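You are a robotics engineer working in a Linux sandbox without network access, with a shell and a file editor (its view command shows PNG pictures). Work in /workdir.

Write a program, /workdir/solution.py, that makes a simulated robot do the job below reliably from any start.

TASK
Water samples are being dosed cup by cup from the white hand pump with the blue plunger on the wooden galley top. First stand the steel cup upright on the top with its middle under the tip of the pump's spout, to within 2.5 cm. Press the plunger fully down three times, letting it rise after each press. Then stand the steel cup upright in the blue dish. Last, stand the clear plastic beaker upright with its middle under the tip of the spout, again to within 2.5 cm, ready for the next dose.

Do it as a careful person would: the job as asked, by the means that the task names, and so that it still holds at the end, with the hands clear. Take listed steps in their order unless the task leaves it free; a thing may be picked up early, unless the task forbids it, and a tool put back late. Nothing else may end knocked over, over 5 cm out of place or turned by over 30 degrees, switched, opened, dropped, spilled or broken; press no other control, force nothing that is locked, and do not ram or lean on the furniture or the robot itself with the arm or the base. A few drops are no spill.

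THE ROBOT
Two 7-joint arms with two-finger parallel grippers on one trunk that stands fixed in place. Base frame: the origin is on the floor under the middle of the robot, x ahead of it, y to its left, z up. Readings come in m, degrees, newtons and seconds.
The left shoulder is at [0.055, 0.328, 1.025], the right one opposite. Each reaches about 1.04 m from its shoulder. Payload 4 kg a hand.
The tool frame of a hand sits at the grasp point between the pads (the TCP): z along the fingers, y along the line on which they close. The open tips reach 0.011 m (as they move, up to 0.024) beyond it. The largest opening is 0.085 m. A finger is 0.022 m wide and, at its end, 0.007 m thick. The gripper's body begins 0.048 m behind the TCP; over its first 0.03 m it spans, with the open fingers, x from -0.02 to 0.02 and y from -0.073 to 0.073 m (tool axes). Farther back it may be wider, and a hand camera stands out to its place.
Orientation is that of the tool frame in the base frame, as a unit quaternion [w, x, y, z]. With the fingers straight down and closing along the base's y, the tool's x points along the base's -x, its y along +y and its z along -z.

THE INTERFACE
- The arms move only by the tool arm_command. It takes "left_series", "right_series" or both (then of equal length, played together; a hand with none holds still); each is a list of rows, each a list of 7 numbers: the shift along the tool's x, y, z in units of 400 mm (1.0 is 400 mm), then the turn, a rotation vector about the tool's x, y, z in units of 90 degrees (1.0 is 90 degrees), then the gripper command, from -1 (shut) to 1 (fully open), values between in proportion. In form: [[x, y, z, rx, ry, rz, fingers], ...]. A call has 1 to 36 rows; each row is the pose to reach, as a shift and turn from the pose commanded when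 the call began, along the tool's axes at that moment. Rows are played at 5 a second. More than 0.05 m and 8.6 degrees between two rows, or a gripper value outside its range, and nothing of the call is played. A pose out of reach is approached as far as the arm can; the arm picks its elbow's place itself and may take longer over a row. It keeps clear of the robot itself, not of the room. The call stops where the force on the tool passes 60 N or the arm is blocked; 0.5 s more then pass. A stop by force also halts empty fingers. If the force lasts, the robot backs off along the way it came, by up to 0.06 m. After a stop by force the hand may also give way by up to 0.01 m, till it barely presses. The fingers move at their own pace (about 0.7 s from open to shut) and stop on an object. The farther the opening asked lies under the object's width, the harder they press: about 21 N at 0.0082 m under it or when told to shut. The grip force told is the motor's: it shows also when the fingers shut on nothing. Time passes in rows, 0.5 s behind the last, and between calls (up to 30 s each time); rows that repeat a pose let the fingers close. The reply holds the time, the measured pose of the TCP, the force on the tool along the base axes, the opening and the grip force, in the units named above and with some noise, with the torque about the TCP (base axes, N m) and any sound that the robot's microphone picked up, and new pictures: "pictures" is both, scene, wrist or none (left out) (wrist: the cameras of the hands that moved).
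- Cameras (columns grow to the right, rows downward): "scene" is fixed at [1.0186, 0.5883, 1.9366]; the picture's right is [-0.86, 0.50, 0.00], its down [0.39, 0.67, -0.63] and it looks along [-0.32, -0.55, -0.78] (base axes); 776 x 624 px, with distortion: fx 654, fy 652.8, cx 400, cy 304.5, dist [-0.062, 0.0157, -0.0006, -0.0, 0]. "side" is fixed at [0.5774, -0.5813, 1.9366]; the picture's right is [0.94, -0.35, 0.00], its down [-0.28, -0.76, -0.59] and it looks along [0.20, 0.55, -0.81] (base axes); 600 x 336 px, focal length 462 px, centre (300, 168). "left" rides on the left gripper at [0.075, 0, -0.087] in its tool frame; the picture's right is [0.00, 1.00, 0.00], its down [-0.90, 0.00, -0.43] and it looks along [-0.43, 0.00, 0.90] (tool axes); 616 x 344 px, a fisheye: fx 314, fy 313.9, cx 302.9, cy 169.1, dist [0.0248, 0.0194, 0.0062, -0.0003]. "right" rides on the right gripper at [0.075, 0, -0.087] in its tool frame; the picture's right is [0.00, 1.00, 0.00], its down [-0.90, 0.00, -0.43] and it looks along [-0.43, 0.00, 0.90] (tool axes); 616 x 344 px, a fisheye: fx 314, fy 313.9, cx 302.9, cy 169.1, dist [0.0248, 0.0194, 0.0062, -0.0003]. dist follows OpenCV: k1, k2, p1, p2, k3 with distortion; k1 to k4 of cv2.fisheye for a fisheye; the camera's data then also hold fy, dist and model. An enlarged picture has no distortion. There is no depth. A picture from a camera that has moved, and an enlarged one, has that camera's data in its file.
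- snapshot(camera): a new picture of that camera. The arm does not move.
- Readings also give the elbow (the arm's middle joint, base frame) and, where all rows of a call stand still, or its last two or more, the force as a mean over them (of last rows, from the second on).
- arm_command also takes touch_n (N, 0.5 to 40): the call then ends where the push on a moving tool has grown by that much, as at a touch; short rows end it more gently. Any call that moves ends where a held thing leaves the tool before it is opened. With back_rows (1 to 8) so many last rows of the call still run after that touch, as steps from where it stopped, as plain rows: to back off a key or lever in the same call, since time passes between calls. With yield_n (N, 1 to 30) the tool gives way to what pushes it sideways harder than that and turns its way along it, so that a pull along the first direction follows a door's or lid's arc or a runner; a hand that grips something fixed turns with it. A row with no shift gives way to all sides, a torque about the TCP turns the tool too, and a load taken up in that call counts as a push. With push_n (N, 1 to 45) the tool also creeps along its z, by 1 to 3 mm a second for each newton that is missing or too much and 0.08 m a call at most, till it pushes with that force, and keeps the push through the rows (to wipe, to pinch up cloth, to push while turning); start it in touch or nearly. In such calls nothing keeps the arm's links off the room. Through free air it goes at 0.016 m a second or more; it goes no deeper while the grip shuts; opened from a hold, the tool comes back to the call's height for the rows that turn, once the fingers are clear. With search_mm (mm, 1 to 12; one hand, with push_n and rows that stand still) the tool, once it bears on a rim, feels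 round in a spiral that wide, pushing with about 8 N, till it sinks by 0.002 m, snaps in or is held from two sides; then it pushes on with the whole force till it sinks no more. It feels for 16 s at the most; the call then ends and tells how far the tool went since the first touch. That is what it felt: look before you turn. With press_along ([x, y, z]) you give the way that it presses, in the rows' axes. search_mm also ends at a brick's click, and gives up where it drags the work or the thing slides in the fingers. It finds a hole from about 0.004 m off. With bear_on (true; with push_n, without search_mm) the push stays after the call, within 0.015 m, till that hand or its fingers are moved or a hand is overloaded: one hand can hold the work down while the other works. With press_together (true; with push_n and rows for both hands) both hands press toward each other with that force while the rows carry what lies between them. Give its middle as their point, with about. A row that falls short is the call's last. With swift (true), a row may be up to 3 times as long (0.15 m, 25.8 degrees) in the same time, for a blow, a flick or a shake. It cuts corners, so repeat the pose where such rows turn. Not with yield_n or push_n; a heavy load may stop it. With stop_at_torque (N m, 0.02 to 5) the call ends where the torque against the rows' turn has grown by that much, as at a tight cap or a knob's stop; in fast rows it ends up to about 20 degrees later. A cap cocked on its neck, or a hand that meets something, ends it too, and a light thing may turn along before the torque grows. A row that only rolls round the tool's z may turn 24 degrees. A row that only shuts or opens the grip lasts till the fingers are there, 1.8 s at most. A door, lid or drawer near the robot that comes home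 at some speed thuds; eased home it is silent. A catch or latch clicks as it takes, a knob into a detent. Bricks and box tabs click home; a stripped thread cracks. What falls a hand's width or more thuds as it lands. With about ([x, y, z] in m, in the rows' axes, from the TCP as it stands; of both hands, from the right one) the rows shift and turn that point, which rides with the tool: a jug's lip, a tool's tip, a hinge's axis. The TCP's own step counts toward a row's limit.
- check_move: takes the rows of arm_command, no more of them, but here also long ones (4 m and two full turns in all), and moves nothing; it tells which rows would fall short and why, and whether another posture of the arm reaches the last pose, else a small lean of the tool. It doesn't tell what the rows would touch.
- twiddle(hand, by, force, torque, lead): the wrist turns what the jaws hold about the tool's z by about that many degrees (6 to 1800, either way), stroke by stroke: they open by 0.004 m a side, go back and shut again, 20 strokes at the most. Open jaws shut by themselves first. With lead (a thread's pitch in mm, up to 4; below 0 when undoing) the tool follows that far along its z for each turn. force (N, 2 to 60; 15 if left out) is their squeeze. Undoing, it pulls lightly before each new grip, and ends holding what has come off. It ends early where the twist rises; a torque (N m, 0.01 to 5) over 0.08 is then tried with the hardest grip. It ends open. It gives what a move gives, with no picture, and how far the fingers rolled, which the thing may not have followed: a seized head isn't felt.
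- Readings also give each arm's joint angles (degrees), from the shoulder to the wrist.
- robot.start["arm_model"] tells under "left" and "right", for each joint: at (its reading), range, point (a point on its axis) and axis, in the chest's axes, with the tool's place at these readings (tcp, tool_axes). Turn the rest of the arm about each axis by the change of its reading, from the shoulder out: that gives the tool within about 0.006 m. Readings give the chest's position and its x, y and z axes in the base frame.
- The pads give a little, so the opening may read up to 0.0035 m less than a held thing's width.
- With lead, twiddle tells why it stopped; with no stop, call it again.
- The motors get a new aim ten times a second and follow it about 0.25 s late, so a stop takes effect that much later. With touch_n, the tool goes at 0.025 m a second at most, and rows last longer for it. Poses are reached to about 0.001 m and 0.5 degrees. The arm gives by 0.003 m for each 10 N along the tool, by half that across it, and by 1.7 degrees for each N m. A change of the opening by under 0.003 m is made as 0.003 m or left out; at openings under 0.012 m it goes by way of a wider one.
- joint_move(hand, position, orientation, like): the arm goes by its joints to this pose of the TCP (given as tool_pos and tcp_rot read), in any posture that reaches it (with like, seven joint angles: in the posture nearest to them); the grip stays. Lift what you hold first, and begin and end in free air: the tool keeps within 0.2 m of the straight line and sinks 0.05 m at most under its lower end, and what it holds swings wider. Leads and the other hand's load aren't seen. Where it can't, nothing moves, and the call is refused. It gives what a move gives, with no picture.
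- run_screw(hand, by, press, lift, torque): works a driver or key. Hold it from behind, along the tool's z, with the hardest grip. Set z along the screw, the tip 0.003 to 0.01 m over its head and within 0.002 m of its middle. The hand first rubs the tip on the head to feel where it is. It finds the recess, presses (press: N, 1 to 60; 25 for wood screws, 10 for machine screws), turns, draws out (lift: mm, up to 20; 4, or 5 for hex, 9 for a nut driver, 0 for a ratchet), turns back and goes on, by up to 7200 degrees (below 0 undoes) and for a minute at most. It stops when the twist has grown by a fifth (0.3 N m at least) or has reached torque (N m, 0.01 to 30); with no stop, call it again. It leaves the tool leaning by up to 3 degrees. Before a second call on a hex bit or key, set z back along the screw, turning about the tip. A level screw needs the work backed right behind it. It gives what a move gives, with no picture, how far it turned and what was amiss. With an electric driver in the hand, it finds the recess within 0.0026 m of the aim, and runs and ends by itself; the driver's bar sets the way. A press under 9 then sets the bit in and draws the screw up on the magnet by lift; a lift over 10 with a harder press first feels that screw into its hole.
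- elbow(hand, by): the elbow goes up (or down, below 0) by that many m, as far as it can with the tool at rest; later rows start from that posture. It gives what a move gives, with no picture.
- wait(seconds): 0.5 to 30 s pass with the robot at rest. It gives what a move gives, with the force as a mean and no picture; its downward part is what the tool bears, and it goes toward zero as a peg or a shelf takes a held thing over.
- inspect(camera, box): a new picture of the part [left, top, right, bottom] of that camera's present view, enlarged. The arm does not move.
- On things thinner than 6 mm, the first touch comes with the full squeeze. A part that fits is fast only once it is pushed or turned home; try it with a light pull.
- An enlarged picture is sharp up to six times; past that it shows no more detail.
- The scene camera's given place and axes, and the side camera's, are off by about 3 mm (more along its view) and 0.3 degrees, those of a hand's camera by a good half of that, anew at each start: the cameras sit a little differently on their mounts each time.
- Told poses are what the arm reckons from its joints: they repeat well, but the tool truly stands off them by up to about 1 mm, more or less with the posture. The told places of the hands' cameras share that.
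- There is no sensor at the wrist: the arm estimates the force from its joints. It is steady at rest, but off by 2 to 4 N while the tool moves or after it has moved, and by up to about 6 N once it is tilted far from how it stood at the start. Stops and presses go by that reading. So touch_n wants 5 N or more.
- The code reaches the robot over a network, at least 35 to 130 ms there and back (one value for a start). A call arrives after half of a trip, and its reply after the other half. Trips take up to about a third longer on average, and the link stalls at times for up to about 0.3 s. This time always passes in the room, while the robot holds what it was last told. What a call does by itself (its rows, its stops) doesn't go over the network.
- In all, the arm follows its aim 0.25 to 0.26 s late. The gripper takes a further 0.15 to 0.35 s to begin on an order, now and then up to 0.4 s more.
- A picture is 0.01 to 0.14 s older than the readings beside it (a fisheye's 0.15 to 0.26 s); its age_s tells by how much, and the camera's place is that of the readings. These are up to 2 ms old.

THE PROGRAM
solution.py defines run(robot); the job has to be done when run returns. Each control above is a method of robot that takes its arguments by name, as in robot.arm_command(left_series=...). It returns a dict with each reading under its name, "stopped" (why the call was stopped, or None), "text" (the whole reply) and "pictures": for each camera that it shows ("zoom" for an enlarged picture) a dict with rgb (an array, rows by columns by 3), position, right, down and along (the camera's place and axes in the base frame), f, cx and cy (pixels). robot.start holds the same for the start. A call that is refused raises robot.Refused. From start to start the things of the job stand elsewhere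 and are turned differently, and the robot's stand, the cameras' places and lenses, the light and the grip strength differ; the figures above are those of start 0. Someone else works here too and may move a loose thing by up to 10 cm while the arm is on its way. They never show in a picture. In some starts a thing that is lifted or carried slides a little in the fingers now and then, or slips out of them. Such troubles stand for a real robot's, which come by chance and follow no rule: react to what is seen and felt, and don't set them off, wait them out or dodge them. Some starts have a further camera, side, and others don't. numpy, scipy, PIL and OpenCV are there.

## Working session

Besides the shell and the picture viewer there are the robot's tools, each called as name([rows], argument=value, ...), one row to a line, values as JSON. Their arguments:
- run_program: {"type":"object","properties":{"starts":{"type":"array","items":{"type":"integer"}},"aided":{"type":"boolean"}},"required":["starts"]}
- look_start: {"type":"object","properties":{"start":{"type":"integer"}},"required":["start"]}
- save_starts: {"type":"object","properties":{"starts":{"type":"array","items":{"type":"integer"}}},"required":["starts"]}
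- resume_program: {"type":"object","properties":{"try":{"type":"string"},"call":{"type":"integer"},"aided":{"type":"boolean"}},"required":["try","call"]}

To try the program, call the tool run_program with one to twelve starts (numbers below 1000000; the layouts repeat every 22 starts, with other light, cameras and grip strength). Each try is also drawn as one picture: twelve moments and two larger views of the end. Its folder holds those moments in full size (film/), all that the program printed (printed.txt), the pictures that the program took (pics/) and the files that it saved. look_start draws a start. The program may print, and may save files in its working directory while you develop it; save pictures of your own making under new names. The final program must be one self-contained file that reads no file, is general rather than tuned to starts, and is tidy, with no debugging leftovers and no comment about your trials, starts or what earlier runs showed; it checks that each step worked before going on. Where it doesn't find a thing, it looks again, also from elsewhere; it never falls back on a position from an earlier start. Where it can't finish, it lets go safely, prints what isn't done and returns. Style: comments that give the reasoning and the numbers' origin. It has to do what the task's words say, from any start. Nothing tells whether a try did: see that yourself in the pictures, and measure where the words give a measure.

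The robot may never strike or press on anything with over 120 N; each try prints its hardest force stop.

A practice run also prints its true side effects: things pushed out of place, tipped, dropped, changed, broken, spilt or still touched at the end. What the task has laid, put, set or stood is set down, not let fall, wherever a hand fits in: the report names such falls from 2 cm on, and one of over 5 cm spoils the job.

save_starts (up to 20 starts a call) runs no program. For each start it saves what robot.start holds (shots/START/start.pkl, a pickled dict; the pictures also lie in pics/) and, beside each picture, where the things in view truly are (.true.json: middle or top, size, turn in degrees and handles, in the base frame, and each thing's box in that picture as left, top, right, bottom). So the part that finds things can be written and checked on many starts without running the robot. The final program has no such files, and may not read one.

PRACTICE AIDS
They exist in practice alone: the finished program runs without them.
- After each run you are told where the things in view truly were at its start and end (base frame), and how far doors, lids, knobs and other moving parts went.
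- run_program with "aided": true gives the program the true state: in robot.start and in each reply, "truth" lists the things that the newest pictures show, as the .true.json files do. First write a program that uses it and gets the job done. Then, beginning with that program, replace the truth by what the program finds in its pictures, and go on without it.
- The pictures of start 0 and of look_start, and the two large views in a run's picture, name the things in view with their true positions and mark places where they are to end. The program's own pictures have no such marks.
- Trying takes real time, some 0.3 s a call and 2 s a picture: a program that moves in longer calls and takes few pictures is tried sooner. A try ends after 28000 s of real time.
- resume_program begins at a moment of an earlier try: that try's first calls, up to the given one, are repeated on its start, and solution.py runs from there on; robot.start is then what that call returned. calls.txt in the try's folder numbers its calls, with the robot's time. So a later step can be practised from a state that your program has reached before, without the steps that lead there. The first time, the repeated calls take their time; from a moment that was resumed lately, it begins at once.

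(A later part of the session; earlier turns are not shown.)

```bash
cd /workdir; ls; ls src; wc -l src/*; cat src/00_head.py
```

```text
cam.py
crops.py
data.py
exp_head.py
kin.py
mkexp.py
mont.py
old
pics
runs
shots
solution.py
solution_aided.py
src
start0
summ.py
t1.py
t10.py
t11.py
t12.py
t2.py
t3.py
t4.py
t5.py
t6.py
t7.py
t8.py
t9.py
tplan.py
tsee.py
v
00_head.py
20_eyes.py
30_plan.py
40_arm.py
50_job.py
aided_eyes.py
dev_tail.py
  110 src/00_head.py
  426 src/20_eyes.py
  462 src/30_plan.py
   97 src/40_arm.py
  152 src/50_job.py
   24 src/aided_eyes.py
   22 src/dev_tail.py
 1293 total
"""Dose a steel cup at the galley pump, stand it in the dish, and put the beaker under the spout.

Things are found by fitting their known outlines to the pictures. The spout leaves no room for a
hand above a vessel, so both are taken from the side, with the fingers dipped and the hand's camera
on top. Every move is first played through on a model of the arm, the hand and what is on the top.

Lengths are in m, angles in radians. A "stance" of the hand is [x, y, z, heading, dip]. A thing's
"pose" is [x, y, turn]; a vessel has no turn, and its third number is its lift over the top.
"""
import itertools
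from dataclasses import dataclass

import cv2
import numpy as np
from scipy.spatial.transform import Rotation

# Sizes of the furniture and the things, measured in close and enlarged pictures.
TOP_Z = 0.900                          # the galley top over the floor
TOP_HALF = np.array([0.39, 0.24])      # half its length and depth
CAP_R, CAP_Z, CAP_THICK = 0.022, 1.095, 0.014      # the plunger's blue cap, raised
STROKE = 0.030                         # the plunger's travel
BARREL_R, BARREL_Z = 0.020, 1.035
PLATE_HALF, PLATE_Z = 0.035, 0.906     # the pump's square foot
SPOUT_R = 0.0065
SPOUT = np.array([[0.020, 1.020], [0.082, 1.032], [0.093, 1.025], [0.100, 1.011]])  # (out, z)
DISH_HALF, DISH_Z = np.array([0.06, 0.08]), 0.935
DISH_TAPER, DISH_FLOOR = 0.005, 0.004  # how far its walls lean out, and its floor's thickness


@dataclass(frozen=True)
class Vessel:
    """A slightly conical cup: the radii of its foot and rim, and its height."""
    name: str
    foot: float
    rim: float
    height: float

    def __str__(self):
        return self.name


CUP = Vessel("steel cup", 0.030, 0.036, 0.080)
BEAKER = Vessel("clear beaker", 0.030, 0.040, 0.075)
DISH, PUMP, CAP, TOP = "blue dish", "pump", "plunger", "galley top"


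class Upset(Exception):
    """A step didn't go as planned; the hand is to be cleared and the step planned anew."""


class GiveUp(Exception):
    """The job can't be carried on safely."""


# ------------------------------------------------------------------------------------ geometry

CIRCLE = np.linspace(0, 2 * np.pi, 24, endpoint=False)


def unit(angle):
    return np.stack([np.cos(angle), np.sin(angle)], -1)


def bearing(vector):
    return np.arctan2(vector[1], vector[0])


def wrap(angle):
    return (angle + np.pi) % (2 * np.pi) - np.pi


def length(vectors):
    return np.linalg.norm(vectors, axis=-1)


def apart(a, b):
    """The distance between two poses or points, seen from above."""
    return length(a[..., :2] - b[..., :2])


def grid(*axes):
    return np.stack(np.meshgrid(*axes, indexing="ij"), -1).reshape(-1, len(axes))


def lifted(flat, z):
    return np.concatenate([flat, np.broadcast_to(z, flat.shape[:-1])[..., None]], -1)


def to_local(points, pose):
    """The x and y of points in the frame of a pose."""
    return (points[..., :2] - pose[:2]) @ unit(np.array([pose[2], pose[2] + np.pi / 2])).T


def to_base(local, poses):
    """Points given by x and y in the frames of many poses, in one row for each pose."""
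    ahead, left = unit(poses[:, 2:3]), unit(poses[:, 2:3] + np.pi / 2)
    return poses[:, None, :2] + local[..., :1] * ahead + local[..., 1:2] * left


def within(points, pose, half):
    """Whether points lie over a rectangle of these half sizes."""
    return (abs(to_local(points, pose)) <= half).all(-1)


def ring(poses, radius, z, angles=CIRCLE):
    return lifted(poses[:, None, :2] + radius * unit(angles), z)


def spout_tip(pump):
    return pump[:2] + SPOUT[-1, 0] * unit(pump[2])
```

```bash
cd /workdir; cat src/20_eyes.py
```

```text
# -------------------------------------------------------------------------------------- seeing

class View:
    """A picture as logarithms of its colours, whose differences don't depend on the exposure."""

    def __init__(self, name, picture):
        self.name, self.camera = name, picture
        self.eye = np.array(picture["position"], float)
        self.axes = np.array([picture[axis] for axis in ("right", "down", "along")], float)
        # Adding 10 keeps the grain of near-black pixels small.
        self.logs = cv2.GaussianBlur(np.log(picture["rgb"].astype(np.float32) + 10), (0, 0), 0.7)

    def project(self, points):
        camera = self.camera
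        x, y, z = np.moveaxis((points - self.eye) @ self.axes.T, -1, 0)
        off_axis = np.hypot(x, y) + 1e-9
        angle = np.arctan2(off_axis, z)
        if camera.get("model") == "fisheye":
            radius = angle * np.polyval([*camera["dist"][::-1], 1], angle ** 2)
        else:
            radius = np.tan(np.minimum(angle, 1.2))      # 69 degrees is outside these pictures
            radius = radius * np.polyval([*camera.get("dist", [0, 0])[1::-1], 1], radius ** 2)
        scale = radius / off_axis
        return np.stack([camera["cx"] + camera["f"] * x * scale,
                         camera["cy"] + camera.get("fy", camera["f"]) * y * scale], -1)

    def colours(self, points):
        """The colours at a table of points; NaN where they're hidden or outside the picture."""
        return cv2.remap(self.logs, self.project(points).astype(np.float32), None,
                         cv2.INTER_LINEAR, borderValue=(np.nan,) * 3)

    def hide(self, bodies):
        """Blank out convex bodies, each given by its points."""
        for points in bodies:
            if ((points - self.eye) @ self.axes[2]).min() > 0:
                pixels = np.clip(self.project(points), -5000, 5000).round().astype(np.int32)
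                cv2.fillConvexPoly(self.logs, cv2.convexHull(pixels), (np.nan,) * 3)

    def pixel_size(self, pose):
        return length(np.r_[pose[:2], TOP_Z + 0.07] - self.eye) / self.camera["f"]

    def error(self, pose):
        """How far off a fit may be: three pixels, drawn out where the view is a grazing one."""
        ray = self.eye - np.r_[pose[:2], TOP_Z + 0.07]
        return 3 * self.pixel_size(pose) * length(ray) / ray[2]


def warmth(logs):
    """Red over blue: about 0.4 for the pine top, 0.1 for white and steel, -1 for blue plastic."""
    return logs[..., 0] - logs[..., 2]


def light(logs):
    return logs[..., 1]


# Evidence, of which -1 to 1 counts, that a material begins between two colours: one just inside
# an outline, one just outside. Each divisor is about half of the material's usual step.

def pine_edge(inside, outside):
    step = (light(inside) - light(outside) + warmth(inside) - warmth(outside)) / 0.3
    return np.where(warmth(inside) < 0.15, -0.5, step)


def blue_edge(inside, outside):
    """Blue against blue counts a little, since a blue cart may be what's behind."""
    blue_in, blue_out = (np.clip((0.1 - warmth(side)) / 0.5, 0, 1) for side in (inside, outside))
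    return 1.3 * blue_in - 0.8 * blue_out - 0.3


def pale_edge(inside, outside):
    """White and polished parts are greyer than what's around them, or much lighter."""
    greyer = (abs(warmth(outside) - 0.1) - abs(warmth(inside) - 0.1)) / 0.15
    step = np.maximum(greyer, (light(inside) - light(outside) - 0.3) / 0.4)
    return np.where(warmth(inside) < -0.25, -0.5, step)


def steel_edge(inside, outside):
    """The cup's mouth is dark, and less blue than the dish even where it mirrors that."""
    step = np.maximum((light(outside) - light(inside)) / 0.6,
                      (warmth(inside) - warmth(outside) - 0.2) / 0.5)
    return np.where(np.exp(inside[..., 2]) - np.exp(inside[..., 0]) > 70, -0.5, step)


def veil_edge(inside, outside):
    """Clear plastic lays a grey veil: it dims pine or cools it, and lightens what's dark.

    Across the pine's own grain red changes by half of what blue does; that much is discounted.
    """
    red, _, blue = np.moveaxis(inside - outside, -1, 0)
    on_pine = (warmth(outside) > 0.1) & (light(outside) > np.log(110))
    return np.where(on_pine, np.maximum((blue / 2 - red) / 0.05, (blue - red) / 0.12), red / 0.15)


def cone_outline(poses, eye, foot, rim, low, high):
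    """An upright cone seen from above: 10 points on its sides, then far rim and near foot."""
    facing = bearing((eye[:2] - poses[:, :2]).T)[:, None]
    at_eye = foot + (rim - foot) * (eye[2] - low) / (high - low)
    flank = np.arccos(np.clip(at_eye / (apart(eye, poses)[:, None] + 1e-9), -1, 1))
    sides = [ring(poses, foot + share * (rim - foot), low + share * (high - low),
                  facing + flank * [-1, 1]) for share in np.linspace(0.1, 0.9, 5)]
    far = ring(poses, rim, high, facing + flank + (np.pi - flank) * np.linspace(0, 2, 18))
    near = ring(poses, foot, low, facing + flank * np.linspace(-0.85, 0.85, 8))
    return np.concatenate([*sides, far, near], 1)


def box_outline(poses, eye, half, low, high, count, taper=0):
    """A box's outline: the foot of each wall that faces the eye, and the top of the others."""
    along, parts = np.linspace(-0.8, 0.8, count), []
    for axis, sign in itertools.product((0, 1), (-1, 1)):
        side = np.roll(np.c_[np.full(count, sign), along], axis, 1)
        top = lifted(to_base(side * half, poses), high)
        foot = lifted(to_base(side * (half - taper), poses), low)
        normal = lifted(sign * (high - low) * unit(poses[:, 2:3] + axis * np.pi / 2), -taper)
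        parts.append(np.where(((eye - top) * normal).sum(-1, keepdims=True) > 0, foot, top))
    return np.concatenate(parts, 1)


def spout_axis(poses):
    out = np.linspace(BARREL_R + 0.01, SPOUT[-1, 0], 9)
    return lifted(to_base(np.c_[out, 0 * out], poses), np.interp(out, *SPOUT.T))


def outlines(thing, poses, eye, grow):
    """A thing's outlines at many poses, with its sizes grown a little, and their materials."""
    if thing == TOP:
        return [(pine_edge, box_outline(poses, eye, TOP_HALF + grow, TOP_Z, TOP_Z, 12))]
    if thing == DISH:
        return [(blue_edge, box_outline(poses, eye, DISH_HALF + grow, TOP_Z + 0.002, DISH_Z, 7,
                                        DISH_TAPER))]
    if thing == PUMP:
        axis, radius = spout_axis(poses), BARREL_R + grow
        across = np.cross(np.gradient(axis, axis=1), axis - eye)
        across *= max(SPOUT_R + grow, 0) / length(across)[..., None]
        barrel = cone_outline(poses, eye, radius, radius, TOP_Z + 0.02, BARREL_Z)[:, :10]
        return [*outlines(CAP, poses * [1, 1, 0], eye, grow), (pale_edge, barrel),
                (pale_edge, box_outline(poses, eye, PLATE_HALF + grow, TOP_Z, PLATE_Z, 4)),
                (pale_edge, np.concatenate([axis + across, axis - across], 1))]
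    lift = poses[:, 2:3]
    if thing == CAP:
        radius, top = CAP_R + grow, CAP_Z + lift
        return [(blue_edge, cone_outline(poses, eye, radius, radius, top - CAP_THICK, top)[:, 8::2])]
    if thing == CUP:                       # its outside mirrors the top, so only its mouth counts
        return [(steel_edge, ring(poses, CUP.rim - 0.0025 + grow, TOP_Z + lift + CUP.height))]
    return [(veil_edge, cone_outline(poses, eye, thing.foot + grow, thing.rim + grow,
                                     TOP_Z + lift, TOP_Z + lift + thing.height))]


def bodies(thing, pose):
    """Convex pieces that together cover a thing, with 0.004 m to spare."""
    poses = pose[None]

    def box(half, high):
        corners = to_base(grid((-1, 1), (-1, 1)) * (half + 0.004), poses)[0]
        return np.vstack([lifted(corners, TOP_Z), lifted(corners, high)])

    def cone(foot, rim, low, high):
        return np.vstack([ring(poses, foot + 0.004, low)[0], ring(poses, rim + 0.004, high)[0]])

    if thing == DISH:
        return [box(DISH_HALF, DISH_Z)]
    if thing != PUMP:
        return [cone(thing.foot, thing.rim, TOP_Z + pose[2], TOP_Z + pose[2] + thing.height)]
    axis, cube = spout_axis(poses)[0], grid(*[(-1, 1)] * 3) * SPOUT_R
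    return [cone(BARREL_R, CAP_R, TOP_Z, CAP_Z), box(PLATE_HALF, PLATE_Z),
            *(np.vstack([a + cube, b + cube]) for a, b in zip(axis, axis[1:]))]


def finger_bodies(arm):
    """Each finger's tip and knuckle, as far as the hand's own camera sees them."""
    (position, axes), inner = arm.pose, arm.width / 2 - 0.003
    tip = [(inner, 0.015), (inner + 0.012, 0.015), (inner, -0.03), (inner + 0.019, -0.03)]
    knuckle = [(inner + 0.019, -0.022), (0.076, -0.045), (inner, -0.03), (0.02, -0.07), (0.076, -0.07)]
    return [position + np.array([[x, side * y, z] for y, z in part for x in (-0.012, 0.013)]) @ axes.T
            for side in (-1, 1) for part in (tip, knuckle)]


def finger_offset(view, arm):
    """How far to the tool's +y the open fingers seem to be, if both stand against a light ground.

    The camera can sit 0.003 m off its told place, which is all that the beaker has to spare.
    """
    position, axes = arm.pose
    across = arm.width / 2 + np.arange(-0.007, 0.007, 0.0002)
    edges = []
    for side in (-1, 1):
        pad = grid([-0.011], side * across, np.linspace(-0.015, 0.003, 8))    # over its lower edge
        shade = light(view.colours((position + pad @ axes.T).reshape(len(across), -1, 3)))
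        shade = np.exp(shade).mean(1)
        fall = shade[:-6] - shade[6:]
        if not (fall.max() > 40 and shade[0] > 2.5 * shade[-15]):
            return None
        edges.append(side * across[fall.argmax() + 3])
    return np.mean(edges)


def match(view, thing, poses, slack):
    """For each pose, the mean evidence of edges within some slack, and the share that's in sight."""
    if len(poses) > 4000:
        return np.hstack([match(view, thing, half, slack) for half in np.array_split(poses, 2)])
    evidence = []
    for (edge, inner), (_, outer) in zip(*(outlines(thing, poses, view.eye, sign * slack)
                                           for sign in (-1, 1))):
        inside, outside = view.colours(inner), view.colours(outer)
        hidden = np.isnan(inside + outside)[..., 0]
        evidence.append(np.where(hidden, np.nan, np.clip(edge(inside, outside), -1, 1)))
    evidence = np.concatenate(evidence, 1)
    return np.array([np.nan_to_num(evidence).mean(1), np.isfinite(evidence).mean(1)])


# The turn that shifts a thing's outline by 1 m. The pump is bolted square to the top, whose long
# edges give its turn better than its own spout does.
TURN_RATE = {TOP: 1 / 0.4, DISH: 1 / 0.08}
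CLUTTER = 0.35         # the evidence that grain and stains give to the best of many outlines
FOUND = 0.25           # the rating that's asked of a thing in a new place; half of it in the old
CLEAR = 0.5            # the evidence from which one view's fit is trusted to the pixel


@dataclass
class Fit:
    """A thing's best pose in one view, the evidence for it, and the share that's in sight."""
    view: View
    pose: np.ndarray
    evidence: float
    seen: float


def refine(view, thing, pose, coarse, freedom=None):
    """The best fit within three coarse steps of a pose; freedom scales its third number's steps."""
    pixel = view.pixel_size(pose)
    freedom = TURN_RATE.get(thing, 0) if freedom is None else freedom
    for step in (coarse, coarse / 2.5, coarse / 6):
        shifts, slack = step * np.arange(-3, 4), max(step, 1.2 * pixel, 0.001)
        poses = pose + grid(shifts, shifts, np.unique(shifts * freedom))
        score, _ = match(view, thing, poses, slack)
        # Poses within the slack of the true one score alike, so take the middle of the plateau.
        plateau = apart(poses, poses[score.argmax()]) < 2.1 * slack
        pose = np.average(poses, 0, plateau * np.exp((score - score.max()) / 0.02))
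    return Fit(view, pose, *match(view, thing, pose[None], max(step, 1.6 * pixel, 0.002))[:, 0])


def examine(views, thing, pose, step):
    """Each view's own fit near a pose, since their cameras disagree by up to 0.02 m."""
    return [refine(view, thing, pose, max(step / 2, 0.005)) for view in views
            if match(view, thing, pose[None], step)[1, 0] > 0.3]


def rating(fits):
    """The evidence of all views beyond that of clutter; a view of an empty place counts against."""
    return sum(fit.evidence - CLUTTER * fit.seen for fit in fits)


def search_poses(thing, places):
    """Everywhere that a thing may be, and the step between these poses."""
    if thing == TOP:
        poses = grid(np.arange(0.2, 1.1, 0.03), np.arange(-1, 1, 0.03), np.radians(range(0, 180, 6)))
        return poses[length(poses[:, :2]) < 1.1], 0.03       # within the arms' reach
    top, step = places[TOP], {DISH: 0.015, PUMP: 0.01}.get(thing, 0.007)
    spots = to_base(grid(*(np.arange(0.01 - half, half, step) for half in TOP_HALF)), top[None])[0]
    if thing == DISH:
        return np.vstack([lifted(spots, turn) for turn in np.radians(range(0, 180, 15))]), step
    if thing == PUMP:                                        # its spout points across the top
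        return np.vstack([lifted(spots, top[2] + turn) for turn in (-np.pi / 2, np.pi / 2)]), step
    return lifted(spots, DISH_FLOOR * (DISH in places and within(spots, places[DISH], DISH_HALF))), step


def candidates(views, thing, places, count):
    """The fits at the best few poses that are well apart, by the evidence of all views together."""
    poses, step = search_poses(thing, places)
    score = sum(match(view, thing, poses, 0.9 * step)[0] for view in views)
    for _ in range(count):
        best = poses[score.argmax()]
        turned = abs(np.sin(poses[:, 2] - best[2])) > 0.5
        score[(apart(poses, best) < 4 * step) & ~turned] = -np.inf
        yield examine(views, thing, best, step)


class Eyes:
    """Keeps the things' places up to date, from the fixed cameras and those of the hands."""

    def __init__(self, robot, arms):
        self.robot, self.arms = robot, {arm.side: arm for arm in arms}
        self.fixed = [name for name in ("scene", "side") if name in robot.start["pictures"]]
        self.places, self.errors = {}, {}
        self.offsets = {name: [] for name in [*self.fixed, *self.arms]}    # of each camera's place
        self.in_hand = None                # the held vessel's pose in the frame of the stance

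    def picture(self, name):
        return self.robot.snapshot(camera=name)["pictures"][name]

    def view(self, name, picture):
        """The view of a picture, with the camera's place put right as far as that is known."""
        view, offsets = View(name, picture), self.offsets[name]
        if name in self.arms:
            arm = self.arms[name]
            offset = finger_offset(view, arm) if arm.width > 0.083 else None
            offsets += [] if offset is None else [offset]
            view.eye -= np.median(offsets or [0]) * arm.pose[1][:, 1]
        elif offsets:
            view.eye[:2] += np.median(offsets, 0)
        return view

    def views(self, pictures, held=None):
        """The views of some pictures, without the robot and what it holds."""
        views = [self.view(name, picture) for name, picture in pictures.items()]
        for view, arm in itertools.product(views, self.arms.values()):
            if view.name == arm.side:
                view.hide(finger_bodies(arm))
            else:
                centres, radii = arm.chain.balls(arm.posture[None])
                view.hide(centre + 1.15 * radius * unit(CIRCLE) @ view.axes[:2]
                          for centre, radius in zip(centres[0], radii))
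            if held:
                view.hide(bodies(held, self.places[held]))
        return views

    def error(self, fit):
        """A fit's likely error; a fixed camera adds 0.012 m until a hand's has put it right."""
        unchecked = fit.view.name in self.fixed and not self.offsets[fit.view.name]
        return fit.view.error(fit.pose) / max(fit.evidence, 0.1) + 0.012 * unchecked

    def best(self, fits):
        return min(fits, key=lambda fit: self.error(fit) + (fit.evidence < CLUTTER * fit.seen))

    def survey(self, pictures):
        """Find the top, and the things on it. The bench behind it is of the same wood, so of
        the best few rectangles the one is taken that also bears the pump and the dish."""
        views, choices = self.views(pictures), []
        for fits in filter(None, candidates(views, TOP, {}, 4)):
            top = max(fits, key=lambda fit: fit.evidence).pose
            borne = [max(map(rating, candidates(views, thing, {TOP: top}, 2))) for thing in (PUMP, DISH)]
            if max(borne) > FOUND / 2:
                choices.append((rating(fits) + sum(borne), top))
        if choices:
            self.places[TOP] = max(choices, key=lambda choice: choice[0])[1]
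            self.read(pictures)

    def look(self, arm, held=None, wide=True):
        """Look from a hand and, if wide, from the fixed cameras; returns the things' sightings."""
        pictures = {name: self.picture(name) for name in [arm.side] + self.fixed * wide}
        if held:
            self.expect(held, held_pose(arm.stance))
        unchecked = [name for name in self.fixed if not self.offsets[name]]
        sightings = self.read(pictures, held)
        if any(self.offsets[name] for name in unchecked):
            sightings = self.read(pictures, held)
        return sightings

    def expect(self, thing, pose):
        """Take a place on trust, until the thing is next seen."""
        self.places[thing], self.errors[thing] = pose, np.inf

    def read(self, pictures, held=None):
        """Find the things in order of their plainness, blanking each out for the faint beaker."""
        views, sightings = self.views(pictures, held), {}
        for thing in (PUMP, DISH, CUP, BEAKER):
            if thing == BEAKER:
                for view, other in itertools.product(views, {PUMP, DISH, CUP} & set(self.places)):
                    view.hide(bodies(other, self.places[other]))
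            fits = self.find(views, thing) if thing != held else None
            if fits:
                sightings[thing] = self.best(fits)
                self.update(thing, sightings[thing])
                self.compare(sightings[thing], fits)
        return sightings

    def find(self, views, thing):
        """The fits of a thing where it was or, if it's loose and plainer there, somewhere else."""
        options = []
        if thing in self.places:
            fits = examine(views, thing, self.places[thing], 0.01)
            options.append((rating(fits) + FOUND / 2, fits))
        if thing != PUMP or not options:
            options += [(rating(fits), fits) for fits in candidates(views, thing, self.places, 2)]
        worth, fits = max(options, key=lambda option: option[0])
        return fits if worth > FOUND else None

    def update(self, thing, fit):
        """A sighting replaces a finer one only if the two can't both be right."""
        error, old = self.error(fit), self.errors.get(thing, np.inf)
        if error > 1.2 * old:
            change = fit.pose - self.places[thing]
            turn = np.sin(change[2]) / TURN_RATE.get(thing, np.inf)
            if thing == PUMP or length(np.r_[change[:2], turn]) < error + old:
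                return
        self.places[thing], self.errors[thing] = fit.pose, error

    def compare(self, close, fits):
        """A thing that a hand sees from close by shows how far off the fixed cameras are."""
        if close.view.name in self.arms and close.evidence > CLEAR and self.error(close) < 0.006:
            for fit in fits:
                if fit.view.name in self.fixed and fit.evidence > CLEAR:
                    told = np.array(fit.view.camera["position"])
                    self.offsets[fit.view.name].append((close.pose - fit.pose + fit.view.eye - told)[:2])

    def note_grip(self, arm, vessel):
        """Remember where the hand's camera sees a vessel that has just been taken."""
        view = self.view(arm.side, self.picture(arm.side))
        expected = held_pose(arm.stance)
        fit = refine(view, vessel, expected, 0.0015, 1)
        self.in_hand = np.r_[to_local(fit.pose, np.r_[expected[:2], arm.stance[3]]),
                             fit.pose[2] - expected[2]]

    def has_slid(self, arm, vessel):
        """Whether the held vessel's outline fits clearly better 0.005 m or more from where it was.

        It turns about the line between the pads, so that is its rim's shift at a tilt of 10 degrees.
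        """
        view = self.view(arm.side, self.picture(arm.side))
        expected = held_pose(arm.stance)
        shifts = np.arange(-0.024, 0.0241, 0.0015)
        moves = self.in_hand + grid(shifts, [0], shifts[:-8])
        poses = lifted(to_base(moves[:, :2], np.r_[expected[:2], arm.stance[3]][None])[0],
                       expected[2] + moves[:, 2])
        score, _ = match(view, vessel, poses, 0.0015)
        stayed = length(moves - self.in_hand) < 0.005
        return score[~stayed].max() > score[stayed].max() + 0.08

    def plunger_is_up(self, arm):
        """Whether the cap fits best within 0.006 m of its raised height."""
        view = self.view(arm.side, self.picture(arm.side))
        lifts = np.arange(-STROKE, 0.0061, 0.002)
        score, _ = match(view, CAP, lifted(np.tile(self.places[PUMP][:2], (len(lifts), 1)), lifts), 0.004)
        return score.max() > 0.1 and np.average(lifts, 0, np.exp(score / 0.05)) > -0.006
```

```bash
cd /workdir; cat src/30_plan.py
```

```text
# ------------------------------------------------------------------------------------ planning

GRIP_HEIGHT = 0.052    # over a vessel's foot: above its centre of mass, so that it hangs upright
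GRIP_SHORT = 0.002     # the TCP stays short of the axis: the beaker's rim then clears the palm
NEAR = 0.065           # so far back along the fingers, the open tips are clear of a vessel
HOVER_BACK, HOVER_Z = 0.13, 1.16       # over the plunger's height, with the target in view
# A vessel travels as low as the spout demands, whose tip is 0.028 over the cup's rim: should it
# slip, the top catches it between the fingers. It's lifted only over the dish or the other vessel.
LIFTS = np.array([0.012, 0.06, 0.115])
DIPS = np.radians([30, 42, 20])        # usual; steep, over a neighbour; flat, for a long reach
MARGIN = 0.007         # the least gap that a plan may leave; things are known to about 0.003
OVERHANG = 0.085       # what stands beside the galley isn't mapped: keep within this of its ends
FOLDED, STRETCHED = 0.27, 0.727        # shoulder to wrist, with the elbow at 139 and 17 degrees
WRIST_BACK = 0.31      # from the TCP to the wrist joint

# The open hand as balls (x, y, z, radius) in the tool frame: fingers, knuckles and palm on both
# sides, the housing up to the wrist, and the camera with its mount.
HAND = np.array(
    [[0, s * y, z, r] for s in (-1, 1) for y, z, r in (
        (0.046, 0.004, 0.012), (0.052, -0.020, 0.014), (0.058, -0.042, 0.017),
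        (0.053, -0.065, 0.022), (0.020, -0.068, 0.022), (0.030, -0.095, 0.035))]
    + [[0, 0, -z, 0.046] for z in (0.12, 0.16, 0.20, 0.25, 0.31)]
    + [[0.075, 0, -0.105, 0.03], [0.06, 0.025, -0.165, 0.03], [0.06, -0.025, -0.165, 0.03]])
LINK_R = 0.05


def tool_axes(stances):
    """The tool's axes as columns: z along the heading and dipped, x (the camera's side) up."""
    heading, dip = stances[..., 3], stances[..., 4:5]
    ahead = np.concatenate([unit(heading), np.zeros_like(dip)], -1)
    z = ahead * np.cos(dip) - np.sin(dip) * [0, 0, 1]
    x = ahead * np.sin(dip) + np.cos(dip) * [0, 0, 1]
    return np.stack([x, np.cross(z, x), z], -1)


def shifted(stance, ahead=0.0, up=0.0):
    return stance + np.r_[ahead * unit(stance[3]), up, 0, 0]


def grip_stance(spot, floor, heading, dip):
    return shifted(np.r_[spot[:2], floor + GRIP_HEIGHT, heading, dip], -GRIP_SHORT)


def held_pose(stance):
    """The pose of a vessel that sits in the hand as it should."""
    return shifted(stance, GRIP_SHORT, -GRIP_HEIGHT - TOP_Z)[:3]


def near_stance(stance):
    return shifted(stance, -NEAR * np.cos(stance[4]), NEAR * np.sin(stance[4]))


def hover_stance(stance):
    return shifted(stance, -HOVER_BACK, HOVER_Z - stance[2])


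def densify(stances, step=0.015):
    """Stances along the straight lines between the given ones; 4 degrees count as 0.015 m."""
    path = [stances[0]]
    for goal in stances[1:]:
        change = goal - path[-1]
        change[3] = wrap(change[3])
        count = max(1, int(np.ceil(max(length(change[:3]), 0.215 * abs(change[3:]).max()) / step)))
        path.extend(path[-1] + np.outer(np.arange(1, count + 1) / count, change))


def hand_balls(tcp, axes):
    return tcp[..., None, :] + HAND[:, :3] @ np.swapaxes(axes, -1, -2)


def segment_distance(points, a, b):
    along = np.clip((points - a) @ (b - a) / ((b - a) @ (b - a)), 0, 1)
    return length(points - a - along[..., None] * (b - a))


def prism_distance(points, beside, top):
    """Distance to an upright solid, from the distance beside its outline and its top's height."""
    above = points[..., 2] - top
    outside = np.hypot(np.maximum(beside, 0), np.maximum(above, 0))
    return outside + np.minimum(np.maximum(beside, above), 0)


def thing_distance(points, thing, pose):
    if thing == DISH:
        return prism_distance(points, (abs(to_local(points, pose)) - DISH_HALF).max(-1), DISH_Z)
    radial = apart(points, pose)
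    if thing != PUMP:
        return prism_distance(points, radial - thing.rim, TOP_Z + DISH_FLOOR + thing.height)
    tube = np.c_[pose[:2] + np.outer(SPOUT[:, 0], unit(pose[2])), SPOUT[:, 1]]
    plate = (abs(to_local(points, pose)) - PLATE_HALF).max(-1)
    return np.min([prism_distance(points, radial - CAP_R, CAP_Z),
                   prism_distance(points, plate, PLATE_Z + 0.005),       # with its bolt heads
                   *(segment_distance(points, a, b) - SPOUT_R for a, b in zip(tube, tube[1:]))], 0)


class Chain:
    """One arm's kinematics, from the model that the robot gives; works on batches of postures."""

    def __init__(self, start, side):
        model = start["arm_model"][side]
        chest, origin = np.array(start["chest axes"]), np.array(start["chest position"])
        self.at, self.limits = np.radians(model["at"]), np.radians(model["range"])
        self.points = np.array(model["point"]) @ chest + origin
        self.axes = np.array(model["axis"]) @ chest
        self.axes /= length(self.axes)[:, None]
        self.tcp = np.array(model["tcp"]) @ chest + origin
        self.tool = (np.array(model["tool_axes"]) @ chest).T
        self.shoulder = np.r_[self.points[0, :2], self.points[1, 2]]
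        self.skew = np.cross(np.eye(3), self.axes[:, None])

    def forward(self, postures):
        """TCP, tool axes, and each joint's point and axis."""
        angle = (postures - self.at)[..., None, None]
        turns = np.eye(3) + np.sin(angle) * self.skew + (1 - np.cos(angle)) * self.skew @ self.skew
        frame, shift = np.tile(np.eye(3), (len(postures), 1, 1)), np.zeros((len(postures), 3))
        points, axes = [], []
        for joint in range(7):
            points.append(frame @ self.points[joint] + shift)
            axes.append(frame @ self.axes[joint])
            frame = frame @ turns[:, joint]
            shift = points[-1] - frame @ self.points[joint]
        return frame @ self.tcp + shift, frame @ self.tool, np.stack(points, 1), np.stack(axes, 1)

    def solve(self, postures, stance, rounds):
        """Least-motion steps to a stance: in slow rows the arm picks its posture the same way."""
        wanted = tool_axes(stance)
        for _ in range(rounds):
            tcp, tool, points, axes = self.forward(postures)
            twist = 0.5 * np.cross(tool, wanted, axis=-2).sum(-1)
            error = np.c_[stance[:3] - tcp, WRIST_BACK * twist]
            jacobian = np.concatenate([np.cross(axes, tcp[:, None] - points), WRIST_BACK * axes], 2)
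            square = np.swapaxes(jacobian, 1, 2) @ jacobian + 1e-5 * np.eye(6)
            step = (jacobian @ np.linalg.solve(square, error[..., None]))[..., 0]
            postures = postures + step / np.maximum(1, abs(step).max(1, keepdims=True) / 0.3)
        return postures, length(error) + length(tool[..., 0] - wanted[:, 0]) * 0.02

    def postures_at(self, stance):
        """Elbow-up postures for a stance, with the elbow swung and the wrist bent either way."""
        wrist = stance[:3] - WRIST_BACK * tool_axes(stance)[:, 2]
        sign = np.sign(self.axes[0, 2])
        base = sign * bearing(wrist - self.shoulder)
        seeds = [[base + 0.6 * sign * swing, 0.45, swing, 1.6, roll, bend, -roll]
                 for swing in (-1.2, -0.6, 0, 0.6, 1.2) for roll in (-0.8, 0.8)
                 for bend in (-0.6, 0.6)]
        postures, error = self.solve(np.array(seeds), stance, 25)
        return postures[error < 1e-3]

    def track(self, postures, path):
        """The postures along a path, for each first one, and the worst miss of each."""
        trail, worst = [], 0
        for stance in path:
            postures, error = self.solve(postures, stance, 3)
            trail.append(postures)
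            worst = np.maximum(worst, error)
        return np.stack(trail, 1), worst

    def balls(self, postures):
        """Balls along the upper arm and the forearm, then those of the hand, and their radii."""
        tcp, tool, points, _ = self.forward(postures)
        links = [points[:, a] + share * (points[:, b] - points[:, a])
                 for a, b in ((1, 3), (3, 5)) for share in (0.4, 0.7, 1.0)]
        return (np.concatenate([np.stack(links, 1), hand_balls(tcp, tool)], 1),
                np.r_[[LINK_R] * len(links), HAND[:, 3]])


@dataclass
class Goal:
    """Where a vessel is to stand: under the spout (PUMP), in the DISH, or at a spot of the TOP."""
    kind: str
    spot: np.ndarray = None

    def place(self, places):
        if self.kind == TOP:
            return self.spot
        return spout_tip(places[PUMP]) if self.kind == PUMP else places[DISH][:2]

    def floor(self):
        return TOP_Z + DISH_FLOOR * (self.kind == DISH)


@dataclass
class Plan:
    """A way for one arm: its first posture, and the stances of its empty and its loaded hand."""
    arm: "Arm"
    posture: np.ndarray
    approach: list
    carry: list
    cost: float


class Planner:
    """Chooses arm, posture, headings and route for things at the given places."""

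    def __init__(self, arms, places):
        self.arms, self.places = arms, places

    def gaps(self, arm, points, skip=()):
        """Distances to the things, the top, the bounds beside it, the mast and the other arm."""
        gaps = [thing_distance(points, thing, pose) for thing, pose in self.places.items()
                if thing != TOP and thing not in skip]
        # The robot's mast stands between the shoulders; its parts get a berth of 0.04.
        gaps.append(length(points[..., :2]) - 0.08)
        for other in self.arms:
            if other is not arm:
                centres, radii = other.idle_balls()
                gaps.append((length(points[..., None, :] - centres) - radii).min(-1) - 0.04)
        if TOP not in skip:
            gaps += [points[..., 2] - TOP_Z, self.inside(points)]
        return np.min(gaps, 0)

    def inside(self, points):
        return TOP_HALF[0] + OVERHANG - abs(to_local(points, self.places[TOP])[..., 0])

    def hand_gaps(self, arm, path, skip):
        """The hand's gap at each stance of a path; below zero also where that is out of reach."""
        axes = tool_axes(path)
        reach = length(path[:, :3] - WRIST_BACK * axes[..., 2] - arm.chain.shoulder)
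        gaps = (self.gaps(arm, hand_balls(path[:, :3], axes), skip) - HAND[:, 3]).min(1)
        return np.where((reach < FOLDED) | (reach > STRETCHED), -1, gaps)

    def hand_gap(self, arm, stances, skip):
        return self.hand_gaps(arm, densify(stances), skip).min()

    def load_gaps(self, arm, path, vessel):
        """The gap of the hand and the vessel that it holds, at each stance of a path."""
        skin = np.concatenate([ring(path, np.interp(share, [0, 1], [vessel.foot, vessel.rim]),
                                    path[:, 2:3] + share * vessel.height - GRIP_HEIGHT, CIRCLE[::2])
                               for share in (0, 0.3, 1)], 1)
        gaps = [thing_distance(skin, thing, pose).min(1) for thing, pose in self.places.items()
                if thing not in (TOP, vessel)]
        return np.min([self.hand_gaps(arm, path, [vessel]), *gaps], 0)

    def reluctance(self, arm):
        """The arm nearer to the pump does everything that it can do well."""
        centre = self.places.get(PUMP, self.places[TOP])
        nearest = min(self.arms, key=lambda other: apart(other.chain.shoulder, centre))
        return 0.0 if arm is nearest else 2.5

    def headings(self, arm, spot):
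        """Headings to try, each with a cost that grows off the line from the shoulder."""
        straight = bearing(spot[:2] - arm.chain.shoulder[:2])
        return [(straight + off, 0.5 * off ** 2) for off in np.radians(np.arange(-90, 91, 10))]

    @staticmethod
    def tightness(gap):
        """Cost of a gap: none from 0.03 m on, as much as a heading 115 degrees off at MARGIN."""
        return 2.0 * (np.maximum(0.03 - gap, 0) / (0.03 - MARGIN)) ** 2

    def picks(self, arm, vessel, dip):
        """Ways to take a vessel, as (cost, the stances hover, near and grip)."""
        pose = self.places[vessel]
        for heading, cost in self.headings(arm, pose):
            grip = grip_stance(pose, TOP_Z + pose[2], heading, dip)
            approach = [hover_stance(grip), near_stance(grip), grip]
            gap = self.hand_gap(arm, approach, [vessel])
            if gap >= MARGIN:
                yield cost + self.tightness(gap), approach

    def drops(self, arm, vessel, dip, goal):
        """Ways to set a vessel down and leave it, as (cost, the stance at which it stands)."""
        centre = goal.place(self.places)
        # The dish is 0.042 wider than the cup: 0.012 of that may be spent on a long reach.
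        for short, (heading, cost) in itertools.product(
                (0, 0.012) if goal.kind == DISH else (0,), self.headings(arm, centre)):
            stand = shifted(grip_stance(centre, goal.floor(), heading, dip), -short)
            above = shifted(stand, up=LIFTS[int(goal.kind == DISH)])
            gap = self.hand_gap(arm, [stand, near_stance(stand), hover_stance(stand)], [vessel])
            if gap >= MARGIN and self.load_gaps(arm, above[None], vessel)[0] >= MARGIN:
                yield cost + self.tightness(gap) + 80 * short, stand

    def route(self, arm, vessel, start, stand):
        """The best way for a held vessel, straight or by one bend, and its cost."""
        best, change = (None, np.inf), stand - start
        change[3] = wrap(change[3])
        across = np.r_[unit(bearing(change) + np.pi / 2), 0, 0, 0]
        bends = [start + share * change + side * bend * across for bend in (0.06, 0.12, 0.2)
                 for side in (-1, 1) for share in (0.5, 0.15, 0.85)]
        bends = [bend for bend in bends if within(bend, self.places[TOP], TOP_HALF - 0.05)]
        for middle in [start + change / 2, *bends]:
            cost = 2 * (apart(start, middle) + apart(middle, stand))
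            if cost < best[1]:
                stances, extra = self.profile(arm, vessel, start, middle, stand)
                best = min(best, (stances, cost + extra), key=lambda way: way[1])
        return best

    def profile(self, arm, vessel, start, middle, stand):
        """The stances along a line that lift a vessel only where they must, and the cost of that."""
        path = densify([start, middle, stand])
        levels = np.repeat(path[None], len(LIFTS), 0)
        levels[..., 2] = TOP_Z + GRIP_HEIGHT + LIFTS[:, None]
        gaps = self.load_gaps(arm, levels.reshape(-1, 5), vessel).reshape(len(LIFTS), -1)
        # A tight start or end is no fault of the route; away from them it keeps a wider gap.
        clear = gaps >= np.clip(0.3 * np.minimum(apart(path, start), apart(path, stand)), 0.002, 0.011)
        needed, steps = clear.argmax(0), np.arange(len(path) - 1)
        level = np.maximum(needed[:-1], needed[1:])
        if not (clear[level, steps] & clear[level, steps + 1]).all():
            return None, np.inf
        stances = [levels[level[0], 0]]
        for step in steps[1:]:
            if level[step] != level[step - 1] or apart(path[step], middle) < 1e-6:
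                stances += [levels[index, step] for index in dict.fromkeys(level[step - 1:step + 1])]
        # Each 0.1 m that it's carried high costs 1, and as much if it only just clears something.
        cost = apart(path[1:], path[:-1]) @ (10 * level + 7 * self.tightness(gaps[level, steps]))
        return stances + [levels[level[-1], -1], stand], cost

    def strain(self, arm, postures, stances):
        """For each first posture, the cost of the arm's motion; infinite where it won't do."""
        trail, miss = arm.chain.track(postures, densify(stances))
        flat = trail.reshape(-1, 7)
        balls = arm.chain.balls(flat)[0][:, :6]
        gap = (self.gaps(arm, balls) - LINK_R).reshape(len(trail), -1).min(1)
        sag = (arm.chain.shoulder[2] - balls[:, 2, 2]).reshape(len(trail), -1).max(1)
        room = np.minimum(trail - arm.chain.limits[:, 0], arm.chain.limits[:, 1] - trail)
        room[..., 3] *= 2          # the elbow's angle is fixed by the reach and doesn't drift
        steps = abs(np.diff(trail, axis=1)).max(2)
        # Near a straight wrist the joints race and the arm swings its elbow in its own way.
        straight = abs(trail[..., 5]).min(1)
        good = ((miss < 0.002) & (gap > MARGIN) & (sag < -0.05) & (steps.max(1) < 0.25)
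                & (room.min((1, 2)) > np.radians(8)) & (straight > np.radians(7)))
        cost = (0.15 * steps.sum(1) + 3 * np.maximum(0.35 - straight, 0)
                + 20 * np.maximum(0.06 - gap, 0) + np.maximum(0.5 - room.min((1, 2)), 0))
        return np.where(good, cost, np.inf)

    def swing(self, arm, posture):
        """The postures by which the arm gets to another through free air, or None."""
        now = arm.posture
        balls, radii = arm.chain.balls(now[None])
        # A part that starts outside the bounds may stay as far out, but go no farther.
        excused = np.minimum(self.inside(balls[0]) - radii - 0.015, 0)
        raised = (now + posture) / 2 - [0, 0.15, 0, 0.15, 0, 0, 0]
        for middle in ((now + posture) / 2, raised):
            line = np.vstack([np.linspace(now, middle, 15), np.linspace(middle, posture, 15)])
            balls, radii = arm.chain.balls(line)
            gaps = np.minimum(self.gaps(arm, balls, [TOP]), balls[..., 2] - TOP_Z - 0.05) - radii
            if (gaps >= np.minimum(gaps[0] - 0.005, 0.02)).all() and \
                    (self.inside(balls) - radii >= excused).all():
                return [middle, posture]
        return None

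    def best_posture(self, arm, stances):
        """The cheapest posture to begin these stances in that the arm can get to, and its cost."""
        postures = arm.chain.postures_at(stances[0])
        if len(postures):
            costs = self.strain(arm, postures, stances) + 0.1 * abs(postures - arm.posture).max(1)
            for index in np.argsort(costs):
                if np.isfinite(costs[index]) and self.swing(arm, postures[index]):
                    return postures[index], costs[index]
        return None, np.inf

    def transfer(self, vessel, goal, wanted=5):
        """The best of the first few workable plans to take a vessel to a goal, or None."""
        options = []
        for arm, (rank, dip) in itertools.product(self.arms, enumerate(DIPS)):
            picks = list(self.picks(arm, vessel, dip))
            drops = list(self.drops(arm, vessel, dip, goal)) if picks else []
            extra = 0.5 * (rank > 0) + self.reluctance(arm)
            options += [(pick[0] + drop[0] + extra, arm, pick, drop)
                        for pick in picks for drop in drops]
        plans = []
        for cost, arm, (_, approach), (_, stand) in shortlist(options):
            carry, effort = self.route(arm, vessel, approach[-1], stand)
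            if carry:
                away = [near_stance(stand), hover_stance(stand)]
                posture, strain = self.best_posture(arm, approach + carry + away)
                if posture is not None:
                    plans.append(Plan(arm, posture, approach, carry, cost + effort + strain))
            if len(plans) == wanted:
                break
        return min(plans, key=lambda plan: plan.cost, default=None)

    def delivery(self, arm, vessel, goal):
        """The stances to a goal from where the arm stands with a vessel in its hand, or None."""
        now = arm.stance
        options = [(cost + 0.3 * abs(wrap(stand[3] - now[3])), stand)
                   for cost, stand in self.drops(arm, vessel, now[4], goal)]
        ways = []
        for cost, stand in shortlist(options):
            carry, effort = self.route(arm, vessel, now, stand)
            if carry:
                away = [near_stance(stand), hover_stance(stand)]
                strain = self.strain(arm, arm.posture[None], [now] + carry + away)[0]
                ways += [(cost + effort + strain, carry)] * int(np.isfinite(strain))
            if len(ways) == 3:
                break
        return shortlist(ways)[0][1] if ways else None

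    def pressing(self):
        """A plan whose stances are: watching cup and plunger, over the cap, and at full depth."""
        pump, plans = self.places[PUMP], []
        for arm, dip in itertools.product(self.arms, DIPS):
            for heading, cost in self.headings(arm, pump)[5:-5]:
                over = shifted(press_stance(pump, heading, dip), up=PRESS_CLEAR)
                deep = shifted(over, up=-PRESS_CLEAR - STROKE)
                watch = shifted(over, -0.2, HOVER_Z - over[2])
                if self.hand_gap(arm, [watch, over, deep], [PUMP]) >= MARGIN:
                    cost += abs(dip - DIPS[0]) + self.reluctance(arm)
                    plans.append((cost, arm, [watch, over, deep]))
        for cost, arm, stances in shortlist(plans):
            posture, _ = self.best_posture(arm, stances + stances[1::-1])
            if posture is not None:
                return Plan(arm, posture, stances, [], cost)
        return None

    def lookouts(self, thing):
        """Plans for looking from well above: at where a thing was, then at each third of the top."""
        spots = list(to_base(np.array([[0, 0], [-0.25, 0], [0.25, 0]]), self.places[TOP][None])[0])
        spots = [self.places[thing]] + spots if thing in self.places else spots
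        for off, spot in itertools.product((0, -0.6, 0.6), spots):
            for arm in sorted(self.arms, key=self.reluctance):
                heading = bearing(spot[:2] - arm.chain.shoulder[:2]) + off
                stance = shifted(np.r_[spot[:2], HOVER_Z + 0.04, heading, DIPS[1]], -0.1)
                if self.hand_gap(arm, [stance], []) >= MARGIN:
                    posture, cost = self.best_posture(arm, [stance, stance])
                    if posture is not None:
                        yield Plan(arm, posture, [stance], [], cost)
                        break

    def free_spots(self, vessel):
        """Spots of the top with room for a hand all round, the nearest to the vessel first."""
        top = self.places[TOP]
        spots = to_base(grid(np.arange(-0.3, 0.31, 0.05), (-0.15, -0.05, 0.05, 0.15)), top[None])[0]
        points = lifted(spots, TOP_Z)
        room = np.min([thing_distance(points, thing, pose) for thing, pose in self.places.items()
                       if thing not in (TOP, vessel)]
                      + [apart(spots, spout_tip(self.places[PUMP])) - 0.1], 0)
        spots = spots[room > 0.09]
        return spots[np.argsort(apart(spots, self.places[vessel]))]

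    def detour(self, vessel, goal):
        """Where no plan leads to the goal: a vessel to move first, and the free spot for it.

        The other vessel is moved if it is what's in the way. Otherwise this one is set down on
        the way, to be taken again at another angle or by the other arm.
        """
        other = BEAKER if vessel == CUP else CUP
        cleared = {thing: pose for thing, pose in self.places.items() if thing != other}
        in_the_way = other in self.places and Planner(self.arms, cleared).transfer(vessel, goal, 1)
        for mover in [other, vessel] if in_the_way else [vessel, other]:
            if mover not in self.places or (mover == CUP and vessel == BEAKER):
                continue           # the dosed cup stays in its dish
            for spot in self.free_spots(mover)[:16]:
                after = Planner(self.arms, {**self.places, mover: np.r_[spot, 0]})
                if after.transfer(vessel, goal, 1) and self.transfer(mover, Goal(TOP, spot), 1):
                    return mover, Goal(TOP, spot)
        return None


def shortlist(options, most=60):
    return sorted(options, key=lambda option: option[0])[:most]


PRESS_CLEAR = 0.015    # the fingertips' gap over the raised plunger


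def press_stance(pump, heading, dip):
    """The stance at which the lower edge of the shut fingertips touches the cap's middle."""
    stance = np.r_[pump[:2], CAP_Z, heading, dip]
    edge = tool_axes(stance) @ [-0.011, 0, 0.024]      # half a finger's width; the shut tips' reach
    return stance - np.r_[edge, 0, 0]
```

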